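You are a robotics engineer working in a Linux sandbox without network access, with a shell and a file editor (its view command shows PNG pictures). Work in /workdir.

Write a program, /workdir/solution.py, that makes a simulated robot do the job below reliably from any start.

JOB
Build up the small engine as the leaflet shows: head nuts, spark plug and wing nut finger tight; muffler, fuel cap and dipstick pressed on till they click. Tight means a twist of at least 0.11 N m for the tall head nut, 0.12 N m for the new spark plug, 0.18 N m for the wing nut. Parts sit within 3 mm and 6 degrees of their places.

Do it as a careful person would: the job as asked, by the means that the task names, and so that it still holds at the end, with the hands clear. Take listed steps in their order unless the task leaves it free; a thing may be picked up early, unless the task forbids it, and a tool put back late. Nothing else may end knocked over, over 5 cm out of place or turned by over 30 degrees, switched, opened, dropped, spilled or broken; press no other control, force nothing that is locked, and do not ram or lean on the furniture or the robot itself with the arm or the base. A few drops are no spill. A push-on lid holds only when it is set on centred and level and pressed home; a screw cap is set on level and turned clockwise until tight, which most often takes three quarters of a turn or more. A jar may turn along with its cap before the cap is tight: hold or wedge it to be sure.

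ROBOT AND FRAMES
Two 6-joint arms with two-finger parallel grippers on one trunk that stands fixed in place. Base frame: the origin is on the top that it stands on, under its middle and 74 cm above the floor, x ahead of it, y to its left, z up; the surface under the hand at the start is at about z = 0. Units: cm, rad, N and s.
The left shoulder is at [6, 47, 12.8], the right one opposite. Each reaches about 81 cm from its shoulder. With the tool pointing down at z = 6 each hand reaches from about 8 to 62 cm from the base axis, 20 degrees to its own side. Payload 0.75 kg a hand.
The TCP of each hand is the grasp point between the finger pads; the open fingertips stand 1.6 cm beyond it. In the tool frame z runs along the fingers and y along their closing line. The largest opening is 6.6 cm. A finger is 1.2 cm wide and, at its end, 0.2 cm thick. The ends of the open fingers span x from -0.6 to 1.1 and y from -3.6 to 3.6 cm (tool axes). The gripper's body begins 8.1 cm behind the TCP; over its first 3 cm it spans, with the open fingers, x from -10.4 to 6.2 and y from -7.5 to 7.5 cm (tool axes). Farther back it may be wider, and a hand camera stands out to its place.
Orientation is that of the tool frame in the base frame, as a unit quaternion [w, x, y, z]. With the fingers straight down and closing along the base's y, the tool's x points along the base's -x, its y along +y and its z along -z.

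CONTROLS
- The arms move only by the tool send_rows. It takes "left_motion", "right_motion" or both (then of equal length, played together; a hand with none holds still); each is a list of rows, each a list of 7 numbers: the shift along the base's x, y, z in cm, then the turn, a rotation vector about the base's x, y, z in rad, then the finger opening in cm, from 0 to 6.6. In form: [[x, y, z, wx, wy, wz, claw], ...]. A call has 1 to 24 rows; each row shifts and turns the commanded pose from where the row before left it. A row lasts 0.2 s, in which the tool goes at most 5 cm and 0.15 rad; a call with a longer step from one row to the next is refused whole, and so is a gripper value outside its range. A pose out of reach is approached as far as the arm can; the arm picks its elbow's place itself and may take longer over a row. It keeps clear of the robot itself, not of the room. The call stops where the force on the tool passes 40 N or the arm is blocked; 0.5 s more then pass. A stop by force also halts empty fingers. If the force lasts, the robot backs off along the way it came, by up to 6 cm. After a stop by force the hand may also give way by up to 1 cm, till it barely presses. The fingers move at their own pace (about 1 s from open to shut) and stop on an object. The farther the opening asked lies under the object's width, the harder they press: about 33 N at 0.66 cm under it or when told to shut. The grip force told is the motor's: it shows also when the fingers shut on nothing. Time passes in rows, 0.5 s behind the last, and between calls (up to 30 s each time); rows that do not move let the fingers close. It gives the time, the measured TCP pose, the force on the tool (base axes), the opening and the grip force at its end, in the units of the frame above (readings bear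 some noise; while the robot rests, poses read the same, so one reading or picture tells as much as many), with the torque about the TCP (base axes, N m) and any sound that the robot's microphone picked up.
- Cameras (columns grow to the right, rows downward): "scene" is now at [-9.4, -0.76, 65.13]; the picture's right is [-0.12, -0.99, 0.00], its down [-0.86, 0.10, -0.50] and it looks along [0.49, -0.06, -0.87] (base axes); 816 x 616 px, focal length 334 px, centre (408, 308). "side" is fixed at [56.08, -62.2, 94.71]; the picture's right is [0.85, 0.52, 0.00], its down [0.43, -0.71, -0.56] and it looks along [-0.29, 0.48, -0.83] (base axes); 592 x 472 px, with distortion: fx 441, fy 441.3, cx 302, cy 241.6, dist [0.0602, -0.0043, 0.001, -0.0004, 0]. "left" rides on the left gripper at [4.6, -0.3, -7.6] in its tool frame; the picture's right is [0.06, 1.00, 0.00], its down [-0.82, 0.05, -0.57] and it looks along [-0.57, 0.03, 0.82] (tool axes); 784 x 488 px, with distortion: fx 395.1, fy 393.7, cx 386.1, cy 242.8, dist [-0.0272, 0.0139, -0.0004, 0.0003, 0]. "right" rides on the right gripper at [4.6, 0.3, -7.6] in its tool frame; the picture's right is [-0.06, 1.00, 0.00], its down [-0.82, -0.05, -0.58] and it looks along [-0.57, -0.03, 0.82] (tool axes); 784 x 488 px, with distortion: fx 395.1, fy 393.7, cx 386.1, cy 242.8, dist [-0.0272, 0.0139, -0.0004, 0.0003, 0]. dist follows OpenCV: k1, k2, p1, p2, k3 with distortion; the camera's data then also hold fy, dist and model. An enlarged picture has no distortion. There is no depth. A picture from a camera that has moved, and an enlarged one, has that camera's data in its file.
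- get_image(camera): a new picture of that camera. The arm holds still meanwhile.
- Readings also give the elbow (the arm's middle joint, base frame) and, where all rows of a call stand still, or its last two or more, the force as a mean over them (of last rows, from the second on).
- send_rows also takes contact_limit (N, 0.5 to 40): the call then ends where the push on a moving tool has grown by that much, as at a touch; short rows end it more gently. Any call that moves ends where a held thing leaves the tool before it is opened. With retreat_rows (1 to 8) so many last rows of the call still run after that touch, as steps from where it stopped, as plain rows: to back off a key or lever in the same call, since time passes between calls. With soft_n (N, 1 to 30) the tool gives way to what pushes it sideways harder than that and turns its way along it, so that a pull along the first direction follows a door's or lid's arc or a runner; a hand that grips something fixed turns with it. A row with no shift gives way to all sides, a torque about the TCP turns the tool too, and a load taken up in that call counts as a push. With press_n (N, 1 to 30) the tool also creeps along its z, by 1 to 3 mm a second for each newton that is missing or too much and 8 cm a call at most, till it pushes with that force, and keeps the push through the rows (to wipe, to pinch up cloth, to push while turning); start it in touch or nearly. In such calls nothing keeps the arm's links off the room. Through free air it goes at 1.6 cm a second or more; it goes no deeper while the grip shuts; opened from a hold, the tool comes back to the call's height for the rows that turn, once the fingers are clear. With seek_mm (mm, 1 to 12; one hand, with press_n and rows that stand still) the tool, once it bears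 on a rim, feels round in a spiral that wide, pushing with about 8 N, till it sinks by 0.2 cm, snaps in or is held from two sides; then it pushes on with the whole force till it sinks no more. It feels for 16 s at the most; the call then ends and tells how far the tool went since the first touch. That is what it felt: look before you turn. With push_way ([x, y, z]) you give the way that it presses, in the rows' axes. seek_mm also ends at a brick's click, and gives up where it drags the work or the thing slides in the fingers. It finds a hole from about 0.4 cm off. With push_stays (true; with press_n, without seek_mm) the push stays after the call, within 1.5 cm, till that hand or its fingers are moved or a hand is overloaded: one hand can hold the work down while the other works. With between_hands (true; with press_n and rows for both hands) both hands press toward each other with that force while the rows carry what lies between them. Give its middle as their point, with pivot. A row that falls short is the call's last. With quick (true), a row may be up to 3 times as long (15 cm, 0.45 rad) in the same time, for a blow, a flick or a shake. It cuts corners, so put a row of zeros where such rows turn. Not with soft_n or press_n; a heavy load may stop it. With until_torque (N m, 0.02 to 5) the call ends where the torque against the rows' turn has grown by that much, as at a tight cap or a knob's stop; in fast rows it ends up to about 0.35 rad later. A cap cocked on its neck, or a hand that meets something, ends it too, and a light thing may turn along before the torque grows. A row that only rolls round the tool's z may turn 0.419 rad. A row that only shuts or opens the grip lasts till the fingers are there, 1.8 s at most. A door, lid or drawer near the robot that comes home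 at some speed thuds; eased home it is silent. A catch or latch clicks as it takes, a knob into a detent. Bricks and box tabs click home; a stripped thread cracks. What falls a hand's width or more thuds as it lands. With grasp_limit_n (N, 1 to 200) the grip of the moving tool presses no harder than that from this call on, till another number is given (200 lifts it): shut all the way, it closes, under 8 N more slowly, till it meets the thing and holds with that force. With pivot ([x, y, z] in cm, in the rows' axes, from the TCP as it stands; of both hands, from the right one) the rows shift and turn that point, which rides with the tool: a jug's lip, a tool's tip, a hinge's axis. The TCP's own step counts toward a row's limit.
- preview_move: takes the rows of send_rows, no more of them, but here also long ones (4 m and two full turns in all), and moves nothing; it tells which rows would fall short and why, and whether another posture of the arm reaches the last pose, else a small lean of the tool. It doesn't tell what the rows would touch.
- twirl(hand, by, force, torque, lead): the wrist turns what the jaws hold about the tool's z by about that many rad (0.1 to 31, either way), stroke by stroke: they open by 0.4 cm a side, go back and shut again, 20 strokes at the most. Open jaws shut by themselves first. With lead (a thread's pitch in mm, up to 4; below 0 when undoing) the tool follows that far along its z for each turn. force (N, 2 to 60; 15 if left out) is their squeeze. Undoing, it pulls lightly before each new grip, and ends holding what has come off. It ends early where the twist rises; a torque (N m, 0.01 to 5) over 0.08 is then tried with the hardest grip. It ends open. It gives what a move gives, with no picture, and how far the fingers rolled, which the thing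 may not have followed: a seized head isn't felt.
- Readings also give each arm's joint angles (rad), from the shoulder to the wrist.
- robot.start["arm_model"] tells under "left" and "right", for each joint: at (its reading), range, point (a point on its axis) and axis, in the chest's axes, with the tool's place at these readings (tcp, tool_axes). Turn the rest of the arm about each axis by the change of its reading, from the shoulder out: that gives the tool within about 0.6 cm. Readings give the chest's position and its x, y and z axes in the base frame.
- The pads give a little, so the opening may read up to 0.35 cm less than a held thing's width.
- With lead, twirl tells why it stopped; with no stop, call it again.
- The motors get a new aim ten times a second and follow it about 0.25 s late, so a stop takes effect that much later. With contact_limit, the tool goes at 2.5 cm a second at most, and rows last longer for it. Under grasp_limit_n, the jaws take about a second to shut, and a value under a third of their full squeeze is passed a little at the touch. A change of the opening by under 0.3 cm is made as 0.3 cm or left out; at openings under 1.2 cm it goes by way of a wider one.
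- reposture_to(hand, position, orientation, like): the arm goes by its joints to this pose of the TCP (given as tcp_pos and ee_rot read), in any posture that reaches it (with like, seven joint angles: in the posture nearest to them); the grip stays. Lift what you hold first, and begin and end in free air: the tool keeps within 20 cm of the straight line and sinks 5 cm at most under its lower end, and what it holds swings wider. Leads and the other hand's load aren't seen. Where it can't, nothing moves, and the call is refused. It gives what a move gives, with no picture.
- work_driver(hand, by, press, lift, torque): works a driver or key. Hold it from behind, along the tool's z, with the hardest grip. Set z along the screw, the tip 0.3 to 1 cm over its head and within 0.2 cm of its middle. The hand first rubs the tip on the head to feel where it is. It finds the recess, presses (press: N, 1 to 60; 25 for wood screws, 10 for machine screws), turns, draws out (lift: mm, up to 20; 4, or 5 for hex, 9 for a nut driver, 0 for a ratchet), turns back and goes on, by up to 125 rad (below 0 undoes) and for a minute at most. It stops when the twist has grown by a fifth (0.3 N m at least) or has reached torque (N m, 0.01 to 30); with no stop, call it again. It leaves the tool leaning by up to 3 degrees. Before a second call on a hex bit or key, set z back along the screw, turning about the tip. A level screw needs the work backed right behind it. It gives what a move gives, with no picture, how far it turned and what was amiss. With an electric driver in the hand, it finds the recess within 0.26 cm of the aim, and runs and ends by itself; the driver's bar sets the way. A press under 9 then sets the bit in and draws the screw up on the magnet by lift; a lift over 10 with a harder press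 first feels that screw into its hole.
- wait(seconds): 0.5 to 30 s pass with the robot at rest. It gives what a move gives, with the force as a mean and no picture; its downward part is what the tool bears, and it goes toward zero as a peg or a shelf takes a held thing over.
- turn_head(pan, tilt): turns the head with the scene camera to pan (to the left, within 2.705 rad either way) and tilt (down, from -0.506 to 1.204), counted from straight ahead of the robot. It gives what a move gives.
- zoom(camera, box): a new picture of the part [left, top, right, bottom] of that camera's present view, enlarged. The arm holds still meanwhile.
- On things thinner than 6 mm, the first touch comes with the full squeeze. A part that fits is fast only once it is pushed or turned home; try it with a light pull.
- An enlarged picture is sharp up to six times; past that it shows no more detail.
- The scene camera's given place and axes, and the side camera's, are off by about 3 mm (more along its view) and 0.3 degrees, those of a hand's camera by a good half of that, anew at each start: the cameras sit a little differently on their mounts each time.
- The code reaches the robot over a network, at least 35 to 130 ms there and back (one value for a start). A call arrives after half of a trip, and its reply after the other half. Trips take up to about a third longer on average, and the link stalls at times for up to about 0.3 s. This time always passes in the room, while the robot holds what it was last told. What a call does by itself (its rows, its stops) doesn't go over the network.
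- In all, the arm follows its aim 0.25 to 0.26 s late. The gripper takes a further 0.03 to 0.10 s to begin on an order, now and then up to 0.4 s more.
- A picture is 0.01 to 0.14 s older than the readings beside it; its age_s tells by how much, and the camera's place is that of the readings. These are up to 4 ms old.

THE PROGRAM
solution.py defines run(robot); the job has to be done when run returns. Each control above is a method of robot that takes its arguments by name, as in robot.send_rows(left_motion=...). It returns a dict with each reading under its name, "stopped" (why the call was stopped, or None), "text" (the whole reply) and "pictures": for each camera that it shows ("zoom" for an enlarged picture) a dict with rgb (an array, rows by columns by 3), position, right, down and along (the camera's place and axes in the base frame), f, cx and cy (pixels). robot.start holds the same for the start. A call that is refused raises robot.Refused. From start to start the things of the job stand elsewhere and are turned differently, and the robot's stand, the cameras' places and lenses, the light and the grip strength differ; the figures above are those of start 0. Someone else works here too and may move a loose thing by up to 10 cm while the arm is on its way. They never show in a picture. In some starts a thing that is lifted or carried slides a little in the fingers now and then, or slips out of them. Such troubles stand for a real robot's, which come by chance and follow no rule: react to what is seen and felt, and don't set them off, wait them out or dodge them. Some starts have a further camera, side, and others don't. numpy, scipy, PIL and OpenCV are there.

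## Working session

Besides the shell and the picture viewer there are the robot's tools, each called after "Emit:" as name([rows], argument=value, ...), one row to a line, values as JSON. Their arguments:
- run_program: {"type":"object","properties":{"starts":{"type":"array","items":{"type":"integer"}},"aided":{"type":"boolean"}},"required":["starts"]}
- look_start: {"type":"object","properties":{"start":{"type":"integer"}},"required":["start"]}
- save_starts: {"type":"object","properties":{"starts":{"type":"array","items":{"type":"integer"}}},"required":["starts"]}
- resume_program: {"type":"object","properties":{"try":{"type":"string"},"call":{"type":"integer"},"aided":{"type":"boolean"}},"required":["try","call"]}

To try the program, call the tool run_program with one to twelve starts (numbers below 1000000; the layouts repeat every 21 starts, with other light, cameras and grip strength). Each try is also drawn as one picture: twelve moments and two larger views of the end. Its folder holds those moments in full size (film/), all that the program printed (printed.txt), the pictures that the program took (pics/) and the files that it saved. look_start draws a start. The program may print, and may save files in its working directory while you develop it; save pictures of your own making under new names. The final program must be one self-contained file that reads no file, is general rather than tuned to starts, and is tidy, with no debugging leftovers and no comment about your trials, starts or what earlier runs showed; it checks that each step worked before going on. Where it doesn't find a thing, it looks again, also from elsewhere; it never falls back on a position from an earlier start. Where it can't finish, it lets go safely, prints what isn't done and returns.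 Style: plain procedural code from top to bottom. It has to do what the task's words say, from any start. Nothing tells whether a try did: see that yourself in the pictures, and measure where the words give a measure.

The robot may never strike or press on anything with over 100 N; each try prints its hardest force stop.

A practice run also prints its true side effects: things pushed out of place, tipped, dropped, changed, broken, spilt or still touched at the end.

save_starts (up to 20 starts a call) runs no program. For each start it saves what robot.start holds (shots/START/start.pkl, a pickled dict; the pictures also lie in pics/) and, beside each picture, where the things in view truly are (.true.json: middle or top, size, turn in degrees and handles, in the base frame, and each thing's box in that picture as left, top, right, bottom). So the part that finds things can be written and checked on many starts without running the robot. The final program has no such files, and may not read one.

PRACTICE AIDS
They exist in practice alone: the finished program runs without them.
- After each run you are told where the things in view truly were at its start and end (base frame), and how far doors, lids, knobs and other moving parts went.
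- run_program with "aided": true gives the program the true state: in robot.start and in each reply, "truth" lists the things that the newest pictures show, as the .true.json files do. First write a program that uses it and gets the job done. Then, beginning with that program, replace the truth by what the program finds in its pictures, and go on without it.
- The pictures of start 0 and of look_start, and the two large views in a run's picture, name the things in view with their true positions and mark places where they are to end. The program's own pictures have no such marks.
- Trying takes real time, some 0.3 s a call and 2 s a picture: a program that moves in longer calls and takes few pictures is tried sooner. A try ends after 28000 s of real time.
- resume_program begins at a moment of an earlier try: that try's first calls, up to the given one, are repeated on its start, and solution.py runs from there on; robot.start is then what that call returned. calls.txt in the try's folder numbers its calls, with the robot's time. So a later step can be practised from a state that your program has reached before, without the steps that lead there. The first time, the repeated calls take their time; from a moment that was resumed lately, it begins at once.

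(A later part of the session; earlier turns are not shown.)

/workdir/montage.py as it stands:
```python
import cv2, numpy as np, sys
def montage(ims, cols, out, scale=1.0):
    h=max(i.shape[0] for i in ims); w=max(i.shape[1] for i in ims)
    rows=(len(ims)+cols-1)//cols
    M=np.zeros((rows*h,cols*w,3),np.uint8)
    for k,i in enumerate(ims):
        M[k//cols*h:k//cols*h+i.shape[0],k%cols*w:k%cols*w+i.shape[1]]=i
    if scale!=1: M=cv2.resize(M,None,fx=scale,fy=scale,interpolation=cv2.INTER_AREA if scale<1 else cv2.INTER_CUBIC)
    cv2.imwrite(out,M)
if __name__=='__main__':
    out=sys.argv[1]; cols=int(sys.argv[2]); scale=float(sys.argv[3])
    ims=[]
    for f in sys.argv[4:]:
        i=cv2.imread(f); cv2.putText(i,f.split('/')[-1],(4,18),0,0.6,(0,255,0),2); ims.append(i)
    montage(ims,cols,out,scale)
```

View /workdir/runs/002_start0/film.png

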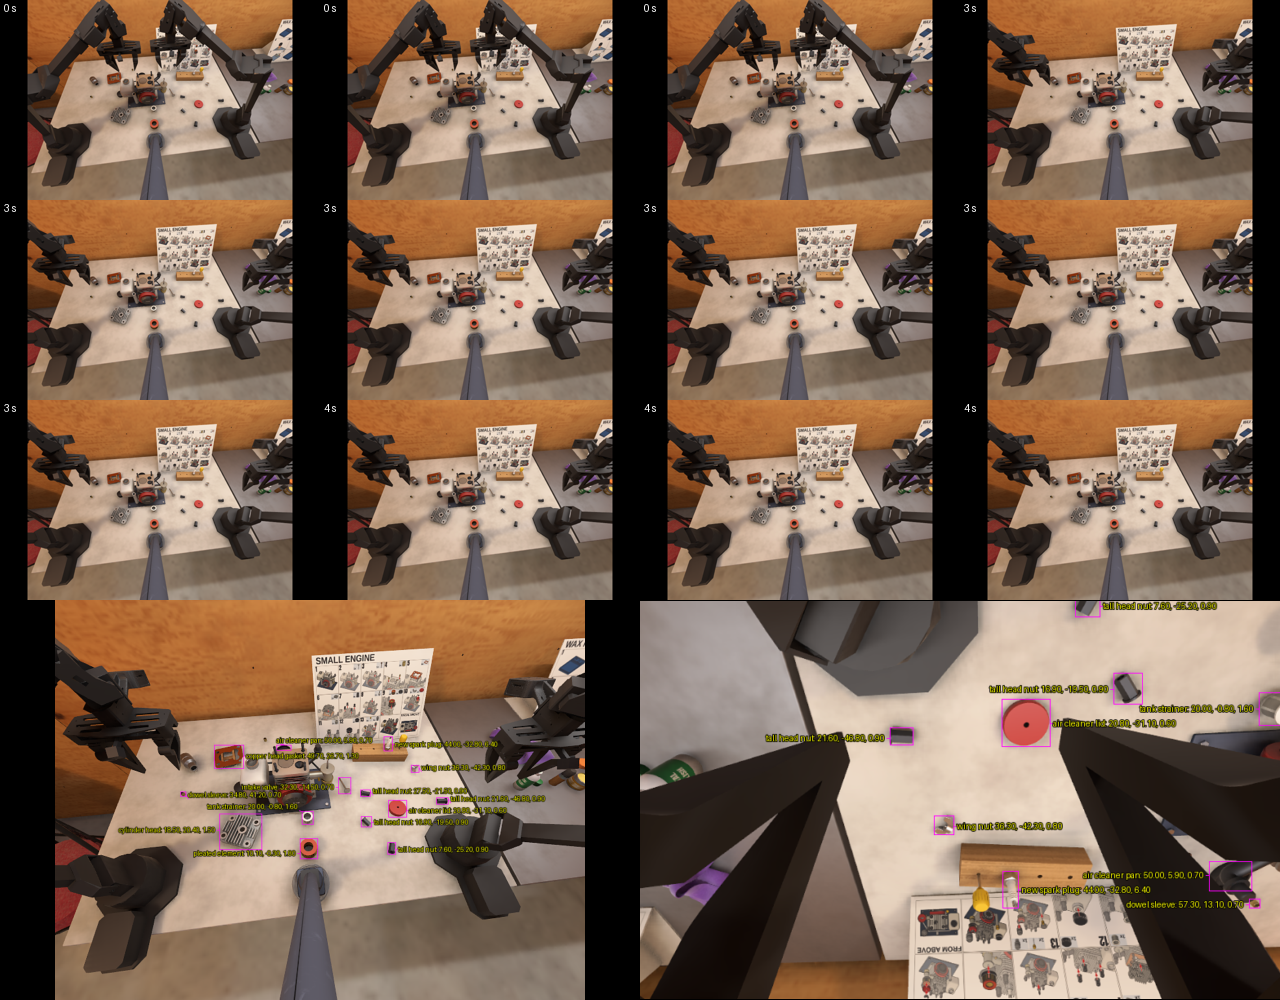

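View /workdir/runs/002_start0/pics/004_zoom.png

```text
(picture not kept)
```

View /workdir/runs/002_start0/pics/005_zoom.png

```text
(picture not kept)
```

View /workdir/runs/002_start0/pics/007_zoom.png

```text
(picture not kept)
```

```bash
cd /workdir; cat > solution.py <<'E'
import numpy as np, os, sys, time
from scipy.spatial.transform import Rotation as Rot
def show(tag,r,h='right'):
    q=r[h+'_ee_rot']; R=Rot.from_quat([q[1],q[2],q[3],q[0]])*Rot.from_quat([0,1,0,0]).inv()
    print(tag,r['time_s'],r[h+'_tcp_pos'],np.degrees(R.as_rotvec()).round(2),r[h+'_ft_force'],r[h+'_wrist_torque'],r[h+'_joint angles'],r['stopped'])
def run(robot):
    print(os.getcwd(), os.listdir('.'), os.path.exists('/workdir/montage.py'), sys.path, os.cpu_count())
    print([a for a in dir(robot) if not a.startswith('_')])
    show('s',robot.start)
    for i in range(2):
        r=robot.send_rows(right_motion=[[0,0,0,0,0,0,6.6]]*2); show('zero',r)
    print(r['text']); print(r.keys())
    r=robot.send_rows(left_motion=[[-1,3,0,0,0,0,6.6]]*6, right_motion=[[1,0,-1,0,0,0,6.6]]*6); show('mv',r)
    r=robot.wait(seconds=1); show('wait',r)
    for ax in range(3):
        for sg in (1,-1,):
            for i in range(6):
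                d=[0,0,0,0,0,0,6.6]; d[ax]=0.1*sg
                r=robot.send_rows(right_motion=[d]); show(f'{ax}{sg}',r)
    t=time.time()
    r=robot.get_image(camera='right'); print(r.keys(), r['text'], time.time()-t)
    r=robot.preview_move(right_motion=[[0,60,0,0,0,0,6.6]]); print(r)
    for b in ([395,95,495,170],[480,85,580,160],[400,135,500,210],[480,130,580,205]):
        pass
    r=robot.send_rows(right_motion=[[-2,-3,1,0,0,0,6.6]]*10); show('mv',r)
    for b in ([398,98,498,173],[480,88,580,163],[400,150,500,225],[480,140,580,215]):
        robot.zoom(camera='scene',box=b)
    open('test.txt','w').write('hi')
E
```

```text
(no output)
```

Emit:
run_program(starts=[0])

```text
start 0: the program ran to its end; ended at 37 s after 47 calls; force stops 0; side effects: none; picture: runs/003_start0/film.png
truly, at the start (base frame, cm): intake valve middle [32.3, -14.5, 0.7], turned -75.0 degrees; exhaust valve middle [46.8, -5.1, 0.7], turned 37.0 degrees; dowel sleeve middle [34.8, 41.2, 0.7], turned -97.0 degrees; dowel sleeve middle [57.3, 13.1, 0.7], turned 85.0 degrees; copper head gasket middle [49.7, 26.7, 1.3], turned -80.0 degrees; cylinder head middle [18.5, 20.4, 1.5], turned -111.0 degrees; air cleaner pan middle [50.0, 5.9, 0.7], turned -89.0 degrees; pleated element middle [10.1, -0.3, 1.8], turned -158.0 degrees; air cleaner lid middle [20.8, -31.1, 0.6], turned -23.0 degrees; tank strainer middle [20.0, -0.8, 1.6], turned 99.0 degrees; tall head nut middle [7.6, -25.2, 0.9], turned -25.0 degrees; tall head nut middle [21.6, -46.8, 0.9], turned 80.0 degrees; tall head nut middle [27.5, -21.5, 0.9], turned -105.0 degrees; tall head nut middle [16.9, -19.5, 0.9], turned -143.0 degrees; new spark plug middle [44.0, -32.8, 6.4], turned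 -96.0 degrees; wing nut middle [36.3, -42.3, 0.8], turned -38.0 degrees
truly, at the end (base frame, cm): intake valve middle [32.3, -14.5, 0.7], turned -75.0 degrees; exhaust valve middle [46.8, -5.1, 0.7], turned 37.0 degrees; dowel sleeve middle [34.8, 41.2, 0.7], turned -97.0 degrees; dowel sleeve middle [57.3, 13.1, 0.7], turned 85.0 degrees; copper head gasket middle [49.7, 26.7, 1.3], turned -80.0 degrees; cylinder head middle [18.5, 20.4, 1.5], turned -111.0 degrees; air cleaner pan middle [50.0, 5.9, 0.7], turned -89.0 degrees; pleated element middle [10.1, -0.3, 1.8], turned -158.0 degrees; air cleaner lid middle [20.8, -31.1, 0.6], turned -23.0 degrees; tank strainer middle [20.0, -0.8, 1.6], turned 99.0 degrees; tall head nut middle [7.6, -25.2, 0.9], turned -25.0 degrees; tall head nut middle [21.6, -46.8, 0.9], turned 80.0 degrees; tall head nut middle [27.5, -21.5, 0.9], turned -105.0 degrees; tall head nut middle [16.9, -19.5, 0.9], turned -143.0 degrees; new spark plug middle [44.0, -32.8, 6.4], turned -96.0 degrees; wing nut middle [36.3, -42.3, 0.8], turned -38.0 degrees
23.3 [33.42, -8.96, 24.63] [-1.37  1.03  0.34] [11.0, 15.1, 7.7] [-0.1, 0.05, -0.02] [0.946, 0.45, 0.0, 0.873, 0.0, 1.85, 0.941] None
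1-1 24.1 [33.41, -8.97, 24.63] [-1.49  1.15  0.34] [10.0, 14.5, 6.4] [-0.07, 0.05, -0.09] [0.946, 0.45, 0.0, 0.874, 0.0, 1.85, 0.941] None
21 24.8 [33.39, -9.0, 24.63] [-1.49  1.15  0.34] [5.6, 8.7, 2.2] [0.07, -0.09, -0.09] [0.946, 0.45, 0.0, 0.874, 0.0, 1.852, 0.941] None
21 25.6 [33.36, -9.1, 24.63] [-1.72  1.15  0.34] [4.9, 6.4, -0.4] [0.09, -0.1, -0.02] [0.946, 0.449, 0.0, 0.874, 0.0, 1.855, 0.939] None
21 26.4 [33.36, -9.11, 24.64] [-1.6   1.15  0.34] [3.7, 5.6, -0.7] [0.04, -0.08, -0.04] [0.946, 0.449, 0.0, 0.874, 0.0, 1.855, 0.939] None
21 27.2 [33.31, -9.17, 24.77] [-1.83  1.26  0.34] [-2.9, -3.6, -7.2] [0.05, -0.1, -0.06] [0.946, 0.449, 0.0, 0.869, 0.0, 1.862, 0.939] None
21 27.9 [33.28, -9.2, 24.96] [-1.83  1.26  0.34] [-3.9, -4.1, -6.0] [0.06, -0.08, -0.1] [0.946, 0.449, 0.0, 0.864, 0.0, 1.868, 0.939] None
21 28.7 [33.25, -9.24, 25.06] [-1.83  1.26  0.34] [-3.9, -5.3, -6.3] [0.07, -0.05, -0.04] [0.946, 0.449, 0.0, 0.86, 0.0, 1.871, 0.939] None
2-1 29.5 [33.25, -9.24, 25.09] [-1.72  1.26  0.34] [-4.1, -3.7, -5.3] [0.03, 0.0, -0.03] [0.946, 0.449, 0.0, 0.86, 0.0, 1.871, 0.939] None
2-1 30.3 [33.26, -9.23, 25.1] [-1.72  1.15  0.34] [-4.0, -3.8, -5.3] [-0.02, 0.03, -0.01] [0.946, 0.449, 0.0, 0.859, 0.0, 1.871, 0.939] None
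2-1 31.0 [33.35, -9.08, 25.11] [-1.26  1.03  0.34] [6.6, 7.7, 4.6] [-0.08, 0.06, -0.04] [0.946, 0.449, 0.0, 0.859, 0.0, 1.862, 0.939] None
2-1 31.8 [33.39, -9.06, 25.03] [-1.15  0.92  0.34] [9.3, 13.3, 6.1] [-0.06, 0.08, -0.08] [0.946, 0.449, 0.0, 0.862, 0.0, 1.859, 0.939] None
2-1 32.6 [33.39, -9.04, 24.8] [-1.37  1.03  0.34] [9.9, 14.8, 7.0] [-0.06, 0.05, -0.05] [0.946, 0.447, 0.0, 0.871, 0.0, 1.854, 0.939] None
2-1 33.4 [33.39, -9.07, 24.55] [-1.49  1.15  0.34] [10.9, 16.2, 8.1] [-0.09, 0.06, -0.07] [0.946, 0.447, 0.0, 0.88, 0.0, 1.848, 0.939] None
dict_keys(['stopped', 'text', 'taken', 'pictures']) taken 0.7767889499664307
{'stopped': None, 'text': 'right hand would fall short: row 1 (row 1: the arm is stretched; short by 54.9 cm and 0.0 rad; no clear posture reaches the last pose from here)', 'right hand would fall short': 'row 1 (row 1: the arm is stretched; short by 54.9 cm and 0.0 rad; no clear posture reaches the last pose from here)', 'pictures': {}}
mv 36.1 [13.29, -39.13, 36.05] [ 0.   -0.11  0.34] [-0.6, 2.6, 5.5] [0.01, -0.09, -0.15] [0.822, -0.689, 0.0, 1.686, 0.0, 2.145, 0.815] None
```

```bash
cd /workdir; cat runs/003_start0/printed.txt | cut -c1-220 | head -64; ls runs/003_start0 runs/003_start0/pics; ls; python3 montage.py v/a.png 2 1 runs/003_start0/pics/04[4-7]_zoom.png
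```

```text
['Refused', 'start']
s 0.0 [27.37, -9.15, 31.25] [-1.15  0.69  0.46] [0.0, -0.3, 1.2] [0.0, 0.01, 0.0] [1.056, 0.386, 0.0, 0.742, 0.002, 2.035, 1.051] None
zero 1.0 [27.3, -9.23, 31.26] [-1.26  0.8   0.46] [-4.6, -9.1, -7.9] [0.13, 0.01, 0.05] [1.056, 0.386, 0.0, 0.742, 0.002, 2.04, 1.051] None
zero 2.0 [27.3, -9.23, 31.27] [-1.26  0.8   0.46] [-3.8, -8.2, -7.2] [0.12, -0.03, 0.0] [1.056, 0.386, 0.0, 0.742, 0.002, 2.04, 1.051] None
time_s: 2.0
left_tcp_pos: [27.45, 9.23, 31.24]
left_ee_rot: [-0.004, 0.003, 1.0, 0.01]
left_ft_force: [2.4, -3.3, 3.1]
left_mean force: [2.06, -3.11, 2.6]
left_wrist_torque: [0.04, 0.11, -0.01]
left_gripper_width: 6.59
left_grasp_force: 0.1
left_joint angles: [1.054, 0.384, 0.0, 0.745, 0.0, 2.035, 1.049]
left_elbow: [14.3, 32.38, 38.4]
right_tcp_pos: [27.3, -9.23, 31.27]
right_ee_rot: [-0.007, -0.004, 1.0, -0.011]
right_ft_force: [-3.8, -8.2, -7.2]
right_mean force: [-4.67, -8.21, -7.64]
right_wrist_torque: [0.12, -0.03, 0.0]
right_gripper_width: 6.59
right_grasp_force: 0.0
right_joint angles: [1.056, 0.386, 0.0, 0.742, 0.002, 2.04, 1.051]
right_elbow: [14.29, -32.4, 38.4]
right joints allow a turn about the tool's z of: [1.92, -4.014]
chest position: [-0.01, 0.02, 12.81]
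chest axes: [[1.0, 0.0, 0.0], [0.0, 1.0, 0.0], [0.0, 0.0, 1.0]]
head pan, tilt: [-0.117, 1.051]
dict_keys(['stopped', 'text', 'time_s', 'left_tcp_pos', 'left_ee_rot', 'left_ft_force', 'left_mean force', 'left_wrist_torque', 'left_gripper_width', 'left_grasp_force', 'left_joint angles', 'left_elbow', 'right_tcp_pos'
mv 3.7 [33.14, -9.22, 25.83] [-0.57  0.46  0.34] [0.2, 2.1, 4.8] [-0.03, 0.09, -0.1] [0.948, 0.429, 0.0, 0.864, 0.0, 1.861, 0.942] None
wait 5.3 [33.16, -9.17, 25.7] [-0.57  0.46  0.34] [-0.4, 1.5, 4.5] [-0.09, 0.08, -0.12] [0.948, 0.431, 0.0, 0.866, 0.0, 1.859, 0.941] None
01 6.1 [33.18, -9.15, 25.55] [-0.8   0.57  0.34] [-4.9, -6.3, -2.8] [0.07, -0.05, -0.13] [0.948, 0.435, 0.0, 0.866, 0.0, 1.859, 0.941] None
01 6.8 [33.29, -9.14, 25.53] [-0.57  0.34  0.46] [-1.5, -1.4, 1.9] [-0.11, 0.02, -0.12] [0.946, 0.435, 0.0, 0.866, 0.0, 1.855, 0.939] None
01 7.6 [33.39, -9.2, 25.53] [-0.57  0.34  0.46] [-1.2, 0.5, 1.6] [-0.11, 0.01, -0.12] [0.944, 0.435, 0.0, 0.866, 0.0, 1.855, 0.937] None
01 8.4 [33.43, -9.23, 25.43] [-0.69  0.46  0.46] [-6.7, -8.1, -3.6] [0.03, -0.03, -0.09] [0.942, 0.436, 0.0, 0.866, 0.0, 1.855, 0.935] None
01 9.2 [33.48, -9.25, 25.38] [-0.8   0.57  0.46] [-7.2, -9.6, -5.7] [0.11, -0.13, -0.11] [0.942, 0.438, 0.0, 0.866, 0.0, 1.855, 0.934] None
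01 9.9 [33.59, -9.2, 25.28] [-1.03  0.69  0.46] [-11.1, -13.6, -8.9] [0.06, -0.06, -0.13] [0.941, 0.445, 0.0, 0.859, 0.0, 1.859, 0.932] None
0-1 10.7 [33.63, -9.15, 25.3] [-0.92  0.57  0.46] [0.8, 2.4, 2.9] [-0.12, 0.05, -0.14] [0.941, 0.445, 0.0, 0.857, 0.0, 1.857, 0.932] None
0-1 11.5 [33.64, -9.15, 25.29] [-0.8   0.57  0.34] [-1.0, -0.2, 1.2] [-0.05, 0.02, -0.06] [0.939, 0.445, 0.0, 0.857, 0.0, 1.857, 0.932] None
0-1 12.3 [33.65, -9.15, 25.22] [-0.92  0.57  0.34] [6.8, 9.1, 6.3] [-0.09, 0.05, 0.0] [0.939, 0.445, 0.0, 0.859, 0.0, 1.855, 0.932] None
0-1 13.0 [33.63, -9.19, 24.95] [-1.03  0.8   0.46] [9.2, 11.0, 7.6] [-0.05, 0.07, 0.06] [0.939, 0.445, 0.0, 0.867, 0.0, 1.852, 0.932] None
0-1 13.8 [33.63, -9.19, 24.93] [-1.03  0.8   0.46] [8.4, 11.0, 6.1] [-0.14, 0.05, 0.02] [0.939, 0.445, 0.0, 0.869, 0.0, 1.852, 0.932] None
0-1 14.6 [33.62, -9.22, 24.8] [-1.26  1.03  0.46] [10.0, 11.6, 7.2] [-0.07, 0.05, 0.06] [0.941, 0.445, 0.0, 0.874, 0.0, 1.85, 0.932] None
11 15.3 [33.62, -9.21, 24.8] [-1.26  0.92  0.46] [9.2, 10.4, 6.5] [-0.13, 0.05, 0.13] [0.941, 0.445, 0.0, 0.874, 0.0, 1.85, 0.932] None
11 16.1 [33.58, -9.23, 24.81] [-1.37  1.03  0.34] [-2.3, -5.5, -5.6] [0.05, -0.08, 0.09] [0.941, 0.445, 0.0, 0.874, 0.0, 1.852, 0.934] None
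11 16.9 [33.47, -9.19, 24.84] [-1.37  1.03  0.34] [-4.9, -9.7, -7.7] [0.06, -0.07, 0.12] [0.942, 0.445, 0.0, 0.873, 0.0, 1.854, 0.935] None
11 17.7 [33.47, -9.17, 24.88] [-1.26  1.03  0.34] [-6.2, -10.6, -8.1] [0.08, -0.1, 0.14] [0.942, 0.445, 0.0, 0.871, 0.0, 1.854, 0.937] None
11 18.5 [33.47, -9.09, 25.19] [-1.03  0.69  0.34] [-10.3, -14.4, -8.8] [0.03, -0.09, 0.13] [0.944, 0.445, 0.0, 0.86, 0.0, 1.859, 0.939] None
11 19.4 [33.46, -9.0, 25.18] [-1.03  0.69  0.34] [-9.6, -15.0, -9.0] [0.08, -0.06, 0.1] [0.944, 0.449, 0.0, 0.855, 0.0, 1.859, 0.939] None
1-1 20.2 [33.46, -8.98, 25.21] [-1.03  0.69  0.34] [-6.3, -11.6, -6.9] [0.11, -0.08, 0.1] [0.946, 0.45, 0.0, 0.852, 0.0, 1.861, 0.939] None
1-1 21.0 [33.46, -8.97, 25.22] [-1.03  0.69  0.34] [-0.9, -2.7, -0.3] [-0.05, 0.04, 0.06] [0.946, 0.45, 0.0, 0.852, 0.0, 1.861, 0.939] None
1-1 21.8 [33.48, -8.93, 25.18] [-0.92  0.69  0.34] [5.9, 8.3, 6.9] [-0.1, 0.03, 0.07] [0.946, 0.45, 0.0, 0.853, 0.0, 1.859, 0.941] None
1-1 22.5 [33.46, -8.93, 24.98] [-1.15  0.8   0.34] [7.9, 11.0, 6.9] [-0.09, 0.06, 0.01] [0.946, 0.45, 0.0, 0.86, 0.0, 1.855, 0.941] None
1-1 23.3 [33.42, -8.96, 24.63] [-1.37  1.03  0.34] [11.0, 15.1, 7.7] [-0.1, 0.05, -0.02] [0.946, 0.45, 0.0, 0.873, 0.0, 1.85, 0.941] None
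1-1 24.1 [33.41, -8.97, 24.63] [-1.49  1.15  0.34] [10.0, 14.5, 6.4] [-0.07, 0.05, -0.09] [0.946, 0.45, 0.0, 0.874, 0.0, 1.85, 0.941] None
21 24.8 [33.39, -9.0, 24.63] [-1.49  1.15  0.34] [5.6, 8.7, 2.2] [0.07, -0.09, -0.09] [0.946, 0.45, 0.0, 0.874, 0.0, 1.852, 0.941] None
21 25.6 [33.36, -9.1, 24.63] [-1.72  1.15  0.34] [4.9, 6.4, -0.4] [0.09, -0.1, -0.02] [0.946, 0.449, 0.0, 0.874, 0.0, 1.855, 0.939] None
21 26.4 [33.36, -9.11, 24.64] [-1.6   1.15  0.34] [3.7, 5.6, -0.7] [0.04, -0.08, -0.04] [0.946, 0.449, 0.0, 0.874, 0.0, 1.855, 0.939] None
21 27.2 [33.31, -9.17, 24.77] [-1.83  1.26  0.34] [-2.9, -3.6, -7.2] [0.05, -0.1, -0.06] [0.946, 0.449, 0.0, 0.869, 0.0, 1.862, 0.939] None
21 27.9 [33.28, -9.2, 24.96] [-1.83  1.26  0.34] [-3.9, -4.1, -6.0] [0.06, -0.08, -0.1] [0.946, 0.449, 0.0, 0.864, 0.0, 1.868, 0.939] None
21 28.7 [33.25, -9.24, 25.06] [-1.83  1.26  0.34] [-3.9, -5.3, -6.3] [0.07, -0.05, -0.04] [0.946, 0.449, 0.0, 0.86, 0.0, 1.871, 0.939] None
2-1 29.5 [33.25, -9.24, 25.09] [-1.72  1.26  0.34] [-4.1, -3.7, -5.3] [0.03, 0.0, -0.03] [0.946, 0.449, 0.0, 0.86, 0.0, 1.871, 0.939] None
2-1 30.3 [33.26, -9.23, 25.1] [-1.72  1.15  0.34] [-4.0, -3.8, -5.3] [-0.02, 0.03, -0.01] [0.946, 0.449, 0.0, 0.859, 0.0, 1.871, 0.939] None
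2-1 31.0 [33.35, -9.08, 25.11] [-1.26  1.03  0.34] [6.6, 7.7, 4.6] [-0.08, 0.06, -0.04] [0.946, 0.449, 0.0, 0.859, 0.0, 1.862, 0.939] None
runs/003_start0:
calls.txt
film
film.png
pics
printed.txt
solution.py
test.txt

runs/003_start0/pics:
000_left.json
000_left.png
000_right.json
000_right.png
000_scene.json
000_scene.png
000_side.json
000_side.png
047_right.json
047_right.png
050_zoom.json
050_zoom.png
051_zoom.json
051_zoom.png
052_zoom.json
052_zoom.png
053_zoom.json
053_zoom.png
montage.py
pics
runs
shots
solution.py
start0
v[ WARN:0@0.009] global loadsave.cpp:275 findDecoder imread_('runs/003_start0/pics/04[4-7]_zoom.png'): can't open/read file: check file path/integrity
Traceback (most recent call last):
  File "/workdir/montage.py", line 15, in <module>
    montage(ims,cols,out,scale)
    ~~~~~~~^^^^^^^^^^^^^^^^^^^^
  File "/workdir/montage.py", line 3, in montage
    h=max(i.shape[0] for i in ims); w=max(i.shape[1] for i in ims)
  File "/workdir/montage.py", line 3, in <genexpr>
    h=max(i.shape[0] for i in ims); w=max(i.shape[1] for i in ims)
          ^^^^^^^
AttributeError: 'NoneType' object has no attribute 'shape'
```

View /workdir/v/a.png

```text
The path /workdir/v/a.png does not exist. Please provide a valid path.
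```

```bash
cd /workdir; python3 montage.py v/a.png 2 1 runs/003_start0/pics/05[0-3]_zoom.png
```

```text
(no output)
```

View /workdir/v/a.png

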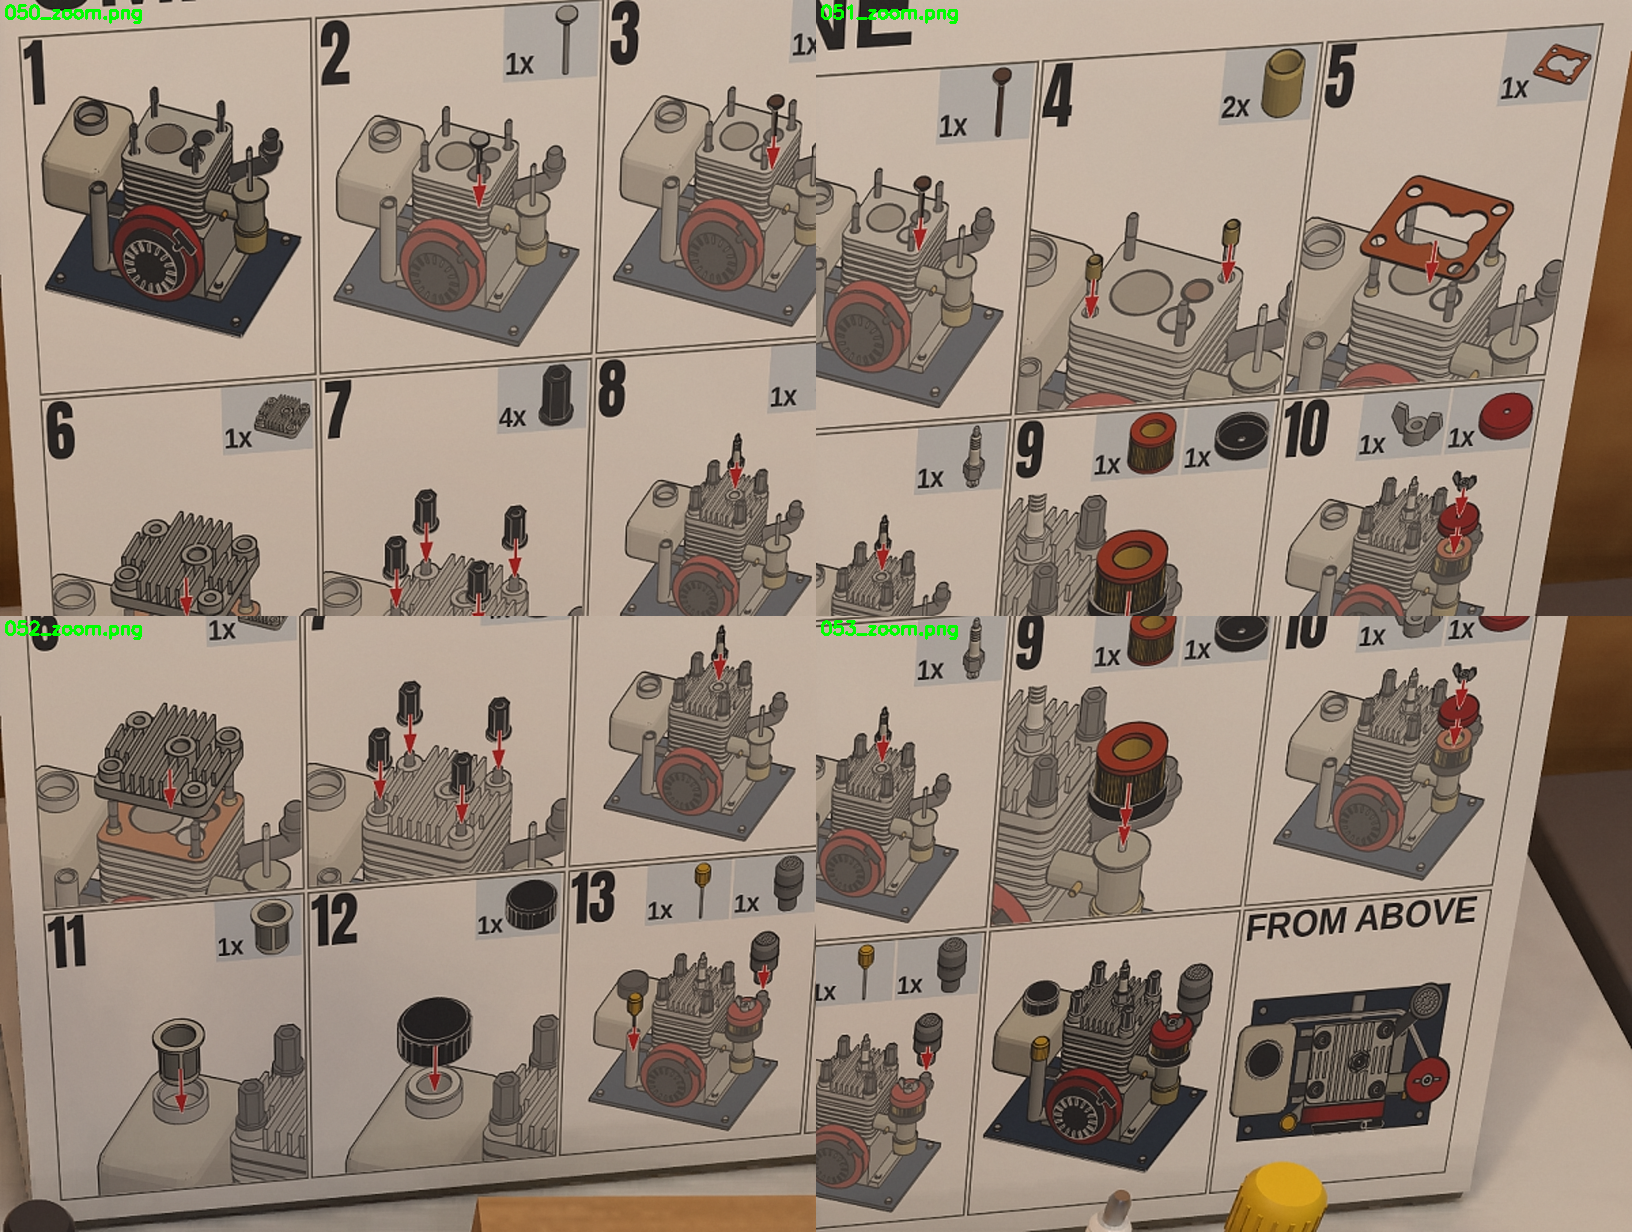

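```bash
cd /workdir; python3 -c "
import json,pickle,collections,numpy as np
S=collections.defaultdict(list)
for s in range(20):
    d=json.load(open(f'shots/{s}/pics/000_scene.true.json'))
    L=[v for v in d.values() if isinstance(v,list)][0]
    st=pickle.load(open(f'shots/{s}/start.pkl','rb'))
    sc=st['pictures']['scene']
    print(s,len(L),list(st['pictures']),st['left_tcp_pos'],st['right_tcp_pos'],st['right_ee_rot'],sc['position'],round(sc['f']),st['head pan, tilt'],st['arm_model']['right']['point'][1],round(st['pictures']['right']['f']))
    for t in L: S[t['name']].append(t)
for n,L in S.items():
    c=np.array([t['centre'] for t in L])
    print(n,len(L),set(tuple(t['size']) for t in L),set(t['tilt'] for t in L),c.min(0),c.max(0))
"
```

```text
0 16 ['scene', 'right', 'left', 'side'] [27.42, 9.21, 31.24] [27.37, -9.15, 31.25] [-0.006, -0.004, 1.0, -0.01] [-9.4  -0.76 65.13] 334 [-0.117, 1.051] [6.0, -47.0, 0.0] 395
1 16 ['scene', 'right', 'left', 'side'] [30.08, 47.02, 32.4] [29.03, -20.32, 31.32] [-0.007, -0.002, 1.0, -0.008] [-10.34  -1.94  64.53] 310 [-0.33, 1.145] [6.0, -47.0, 0.0] 395
2 16 ['scene', 'right', 'left', 'side'] [30.04, 46.99, 32.39] [29.71, -19.14, 31.35] [-0.006, -0.002, 1.0, -0.008] [-9.19 -0.22 65.32] 407 [-0.033, 1.023] [6.0, -47.0, 0.0] 395
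3 16 ['scene', 'right', 'left', 'side'] [29.15, 30.1, 35.11] [30.06, -47.09, 32.44] [-0.008, 0.004, 1.0, 0.001] [-9.57 -0.63 64.95] 340 [-0.098, 1.079] [6.0, -47.0, 0.0] 395
4 16 ['scene', 'right', 'left', 'side'] [28.64, 20.93, 31.41] [30.01, -47.05, 32.4] [-0.009, 0.003, 1.0, 0.0] [-9.54  1.16 65.05] 318 [0.178, 1.063] [6.0, -47.0, 0.0] 395
5 16 ['scene', 'right', 'left', 'side'] [30.05, 46.96, 32.4] [35.98, -37.14, 31.44] [-0.009, -0.001, 1.0, -0.002] [-9.01 -1.09 65.59] 363 [-0.155, 0.983] [6.0, -47.0, 0.0] 395
6 16 ['scene', 'right', 'left', 'side'] [26.47, 11.72, 31.29] [26.39, -11.64, 31.32] [-0.005, -0.004, 1.0, -0.009] [-9.28  0.09 65.21] 411 [0.014, 1.038] [6.0, -47.0, 0.0] 395
7 16 ['scene', 'right', 'left', 'side'] [27.83, 7.94, 31.26] [25.56, -13.52, 31.34] [-0.005, -0.004, 1.0, -0.009] [-9.33 -0.43 65.17] 406 [-0.065, 1.045] [6.0, -47.0, 0.0] 395
8 16 ['scene', 'right', 'left', 'side'] [27.32, 9.56, 31.24] [30.85, -17.3, 31.29] [-0.007, -0.002, 1.0, -0.008] [-9.76 -1.35 64.88] 312 [-0.213, 1.089] [6.0, -47.0, 0.0] 395
9 16 ['scene', 'right', 'left', 'side'] [26.55, 11.64, 31.3] [27.12, -9.91, 31.26] [-0.005, -0.003, 1.0, -0.009] [-9.5   0.74 65.03] 394 [0.113, 1.065] [6.0, -47.0, 0.0] 395
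10 16 ['scene', 'right', 'left', 'side'] [30.02, 46.95, 32.36] [31.34, -36.42, 31.51] [-0.007, 0.001, 1.0, -0.003] [-9.   -0.9  65.58] 411 [-0.129, 0.984] [6.0, -47.0, 0.0] 395
11 16 ['scene', 'right', 'left', 'side'] [27.49, 9.07, 31.28] [25.87, -12.83, 31.32] [-0.006, -0.003, 1.0, -0.008] [-9.84  0.49 64.69] 341 [0.079, 1.119] [6.0, -47.0, 0.0] 395
12 16 ['scene', 'right', 'left', 'side'] [30.04, 46.97, 32.37] [30.75, -17.64, 31.34] [-0.006, -0.002, 1.0, -0.008] [-9.35  0.55 65.16] 304 [0.082, 1.047] [6.0, -47.0, 0.0] 395
13 16 ['scene', 'right', 'left', 'side'] [30.04, 47.11, 32.49] [29.79, -18.96, 33.34] [-0.006, -0.003, 1.0, -0.007] [-9.07  0.59 65.46] 391 [0.084, 1.002] [6.0, -47.0, 0.0] 395
14 16 ['scene', 'right', 'left', 'side'] [27.67, 8.46, 31.27] [26.22, -12.02, 31.25] [-0.006, -0.004, 1.0, -0.009] [-9.54  0.48 64.97] 305 [0.073, 1.075] [6.0, -47.0, 0.0] 395
15 16 ['scene', 'right', 'left', 'side'] [30.01, 46.98, 32.37] [27.56, -22.26, 31.43] [-0.006, -0.001, 1.0, -0.007] [-10.25   0.16  64.34] 310 [0.028, 1.178] [6.0, -47.0, 0.0] 395
16 16 ['scene', 'right', 'left', 'side'] [27.4, 22.5, 31.37] [30.04, -47.06, 32.43] [-0.008, 0.003, 1.0, -0.001] [-10.06   0.28  64.5 ] 406 [0.047, 1.152] [6.0, -47.0, 0.0] 395
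17 16 ['scene', 'right', 'left', 'side'] [29.06, 20.23, 31.35] [30.03, -47.05, 32.4] [-0.008, -0.002, 1.0, -0.001] [-8.57  0.75 66.09] 309 [0.099, 0.915] [6.0, -47.0, 0.0] 395
18 16 ['scene', 'right', 'left', 'side'] [27.43, 9.18, 31.27] [28.73, -20.7, 31.42] [-0.006, -0.002, 1.0, -0.007] [-9.77 -1.81 64.98] 308 [-0.283, 1.073] [6.0, -47.0, 0.0] 395
19 16 ['scene', 'right', 'left', 'side'] [29.12, 20.25, 31.34] [27.96, -6.91, 31.21] [-0.005, -0.004, 1.0, -0.01] [-10.44   0.51  64.22] 306 [0.091, 1.201] [6.0, -47.0, 0.0] 395
intake valve 20 {(2.4, 2.4, 7.0)} {82} [ 13.3 -45.1   0.7] [52.4 10.3  0.7]
exhaust valve 20 {(2.0, 2.0, 7.0)} {84} [  5.5 -54.8   0.6] [52.9 15.6  0.7]
dowel sleeve 38 {(1.2, 1.2, 1.4)} {0} [4.3 1.3 0.7] [57.3 51.4  0.7]
copper head gasket 20 {(10.4, 9.4, 0.2)} {0} [33.3 16.3  1.3] [53.2 35.4  1.3]
cylinder head 20 {(10.4, 9.4, 3.0)} {0} [6.6 3.6 1.5] [52.9 51.6  1.5]
air cleaner pan 20 {(5.8, 5.8, 1.3)} {0} [  5.  -41.8   0.7] [53.4 10.3  0.7]
pleated element 20 {(5.1, 5.1, 3.6)} {0} [  0.5 -56.7   1.8] [52.8  8.7  1.8]
air cleaner lid 20 {(5.8, 5.8, 1.2)} {0} [  8.4 -55.1   0.6] [39.4 -4.2  0.6]
tank strainer 20 {(3.4, 3.4, 3.2)} {0} [ 8.1 -0.8  1.6] [63.  50.3  1.6]
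tall head nut 79 {(2.1, 2.1, 2.8)} {97} [  7.6 -54.6   0.9] [51.6 14.1  0.9]
new spark plug 20 {(2.4, 2.1, 7.2)} {0} [ 35.4 -42.1   6.4] [ 46.4 -21.4   6.4]
wing nut 20 {(3.6, 1.5, 2.0)} {90} [  5.5 -52.8   0.7] [39.9 -4.1  0.8]
muffler 3 {(4.2, 4.2, 7.5)} {90} [46.3 25.7  2.1] [54.9 42.4  2.1]
```

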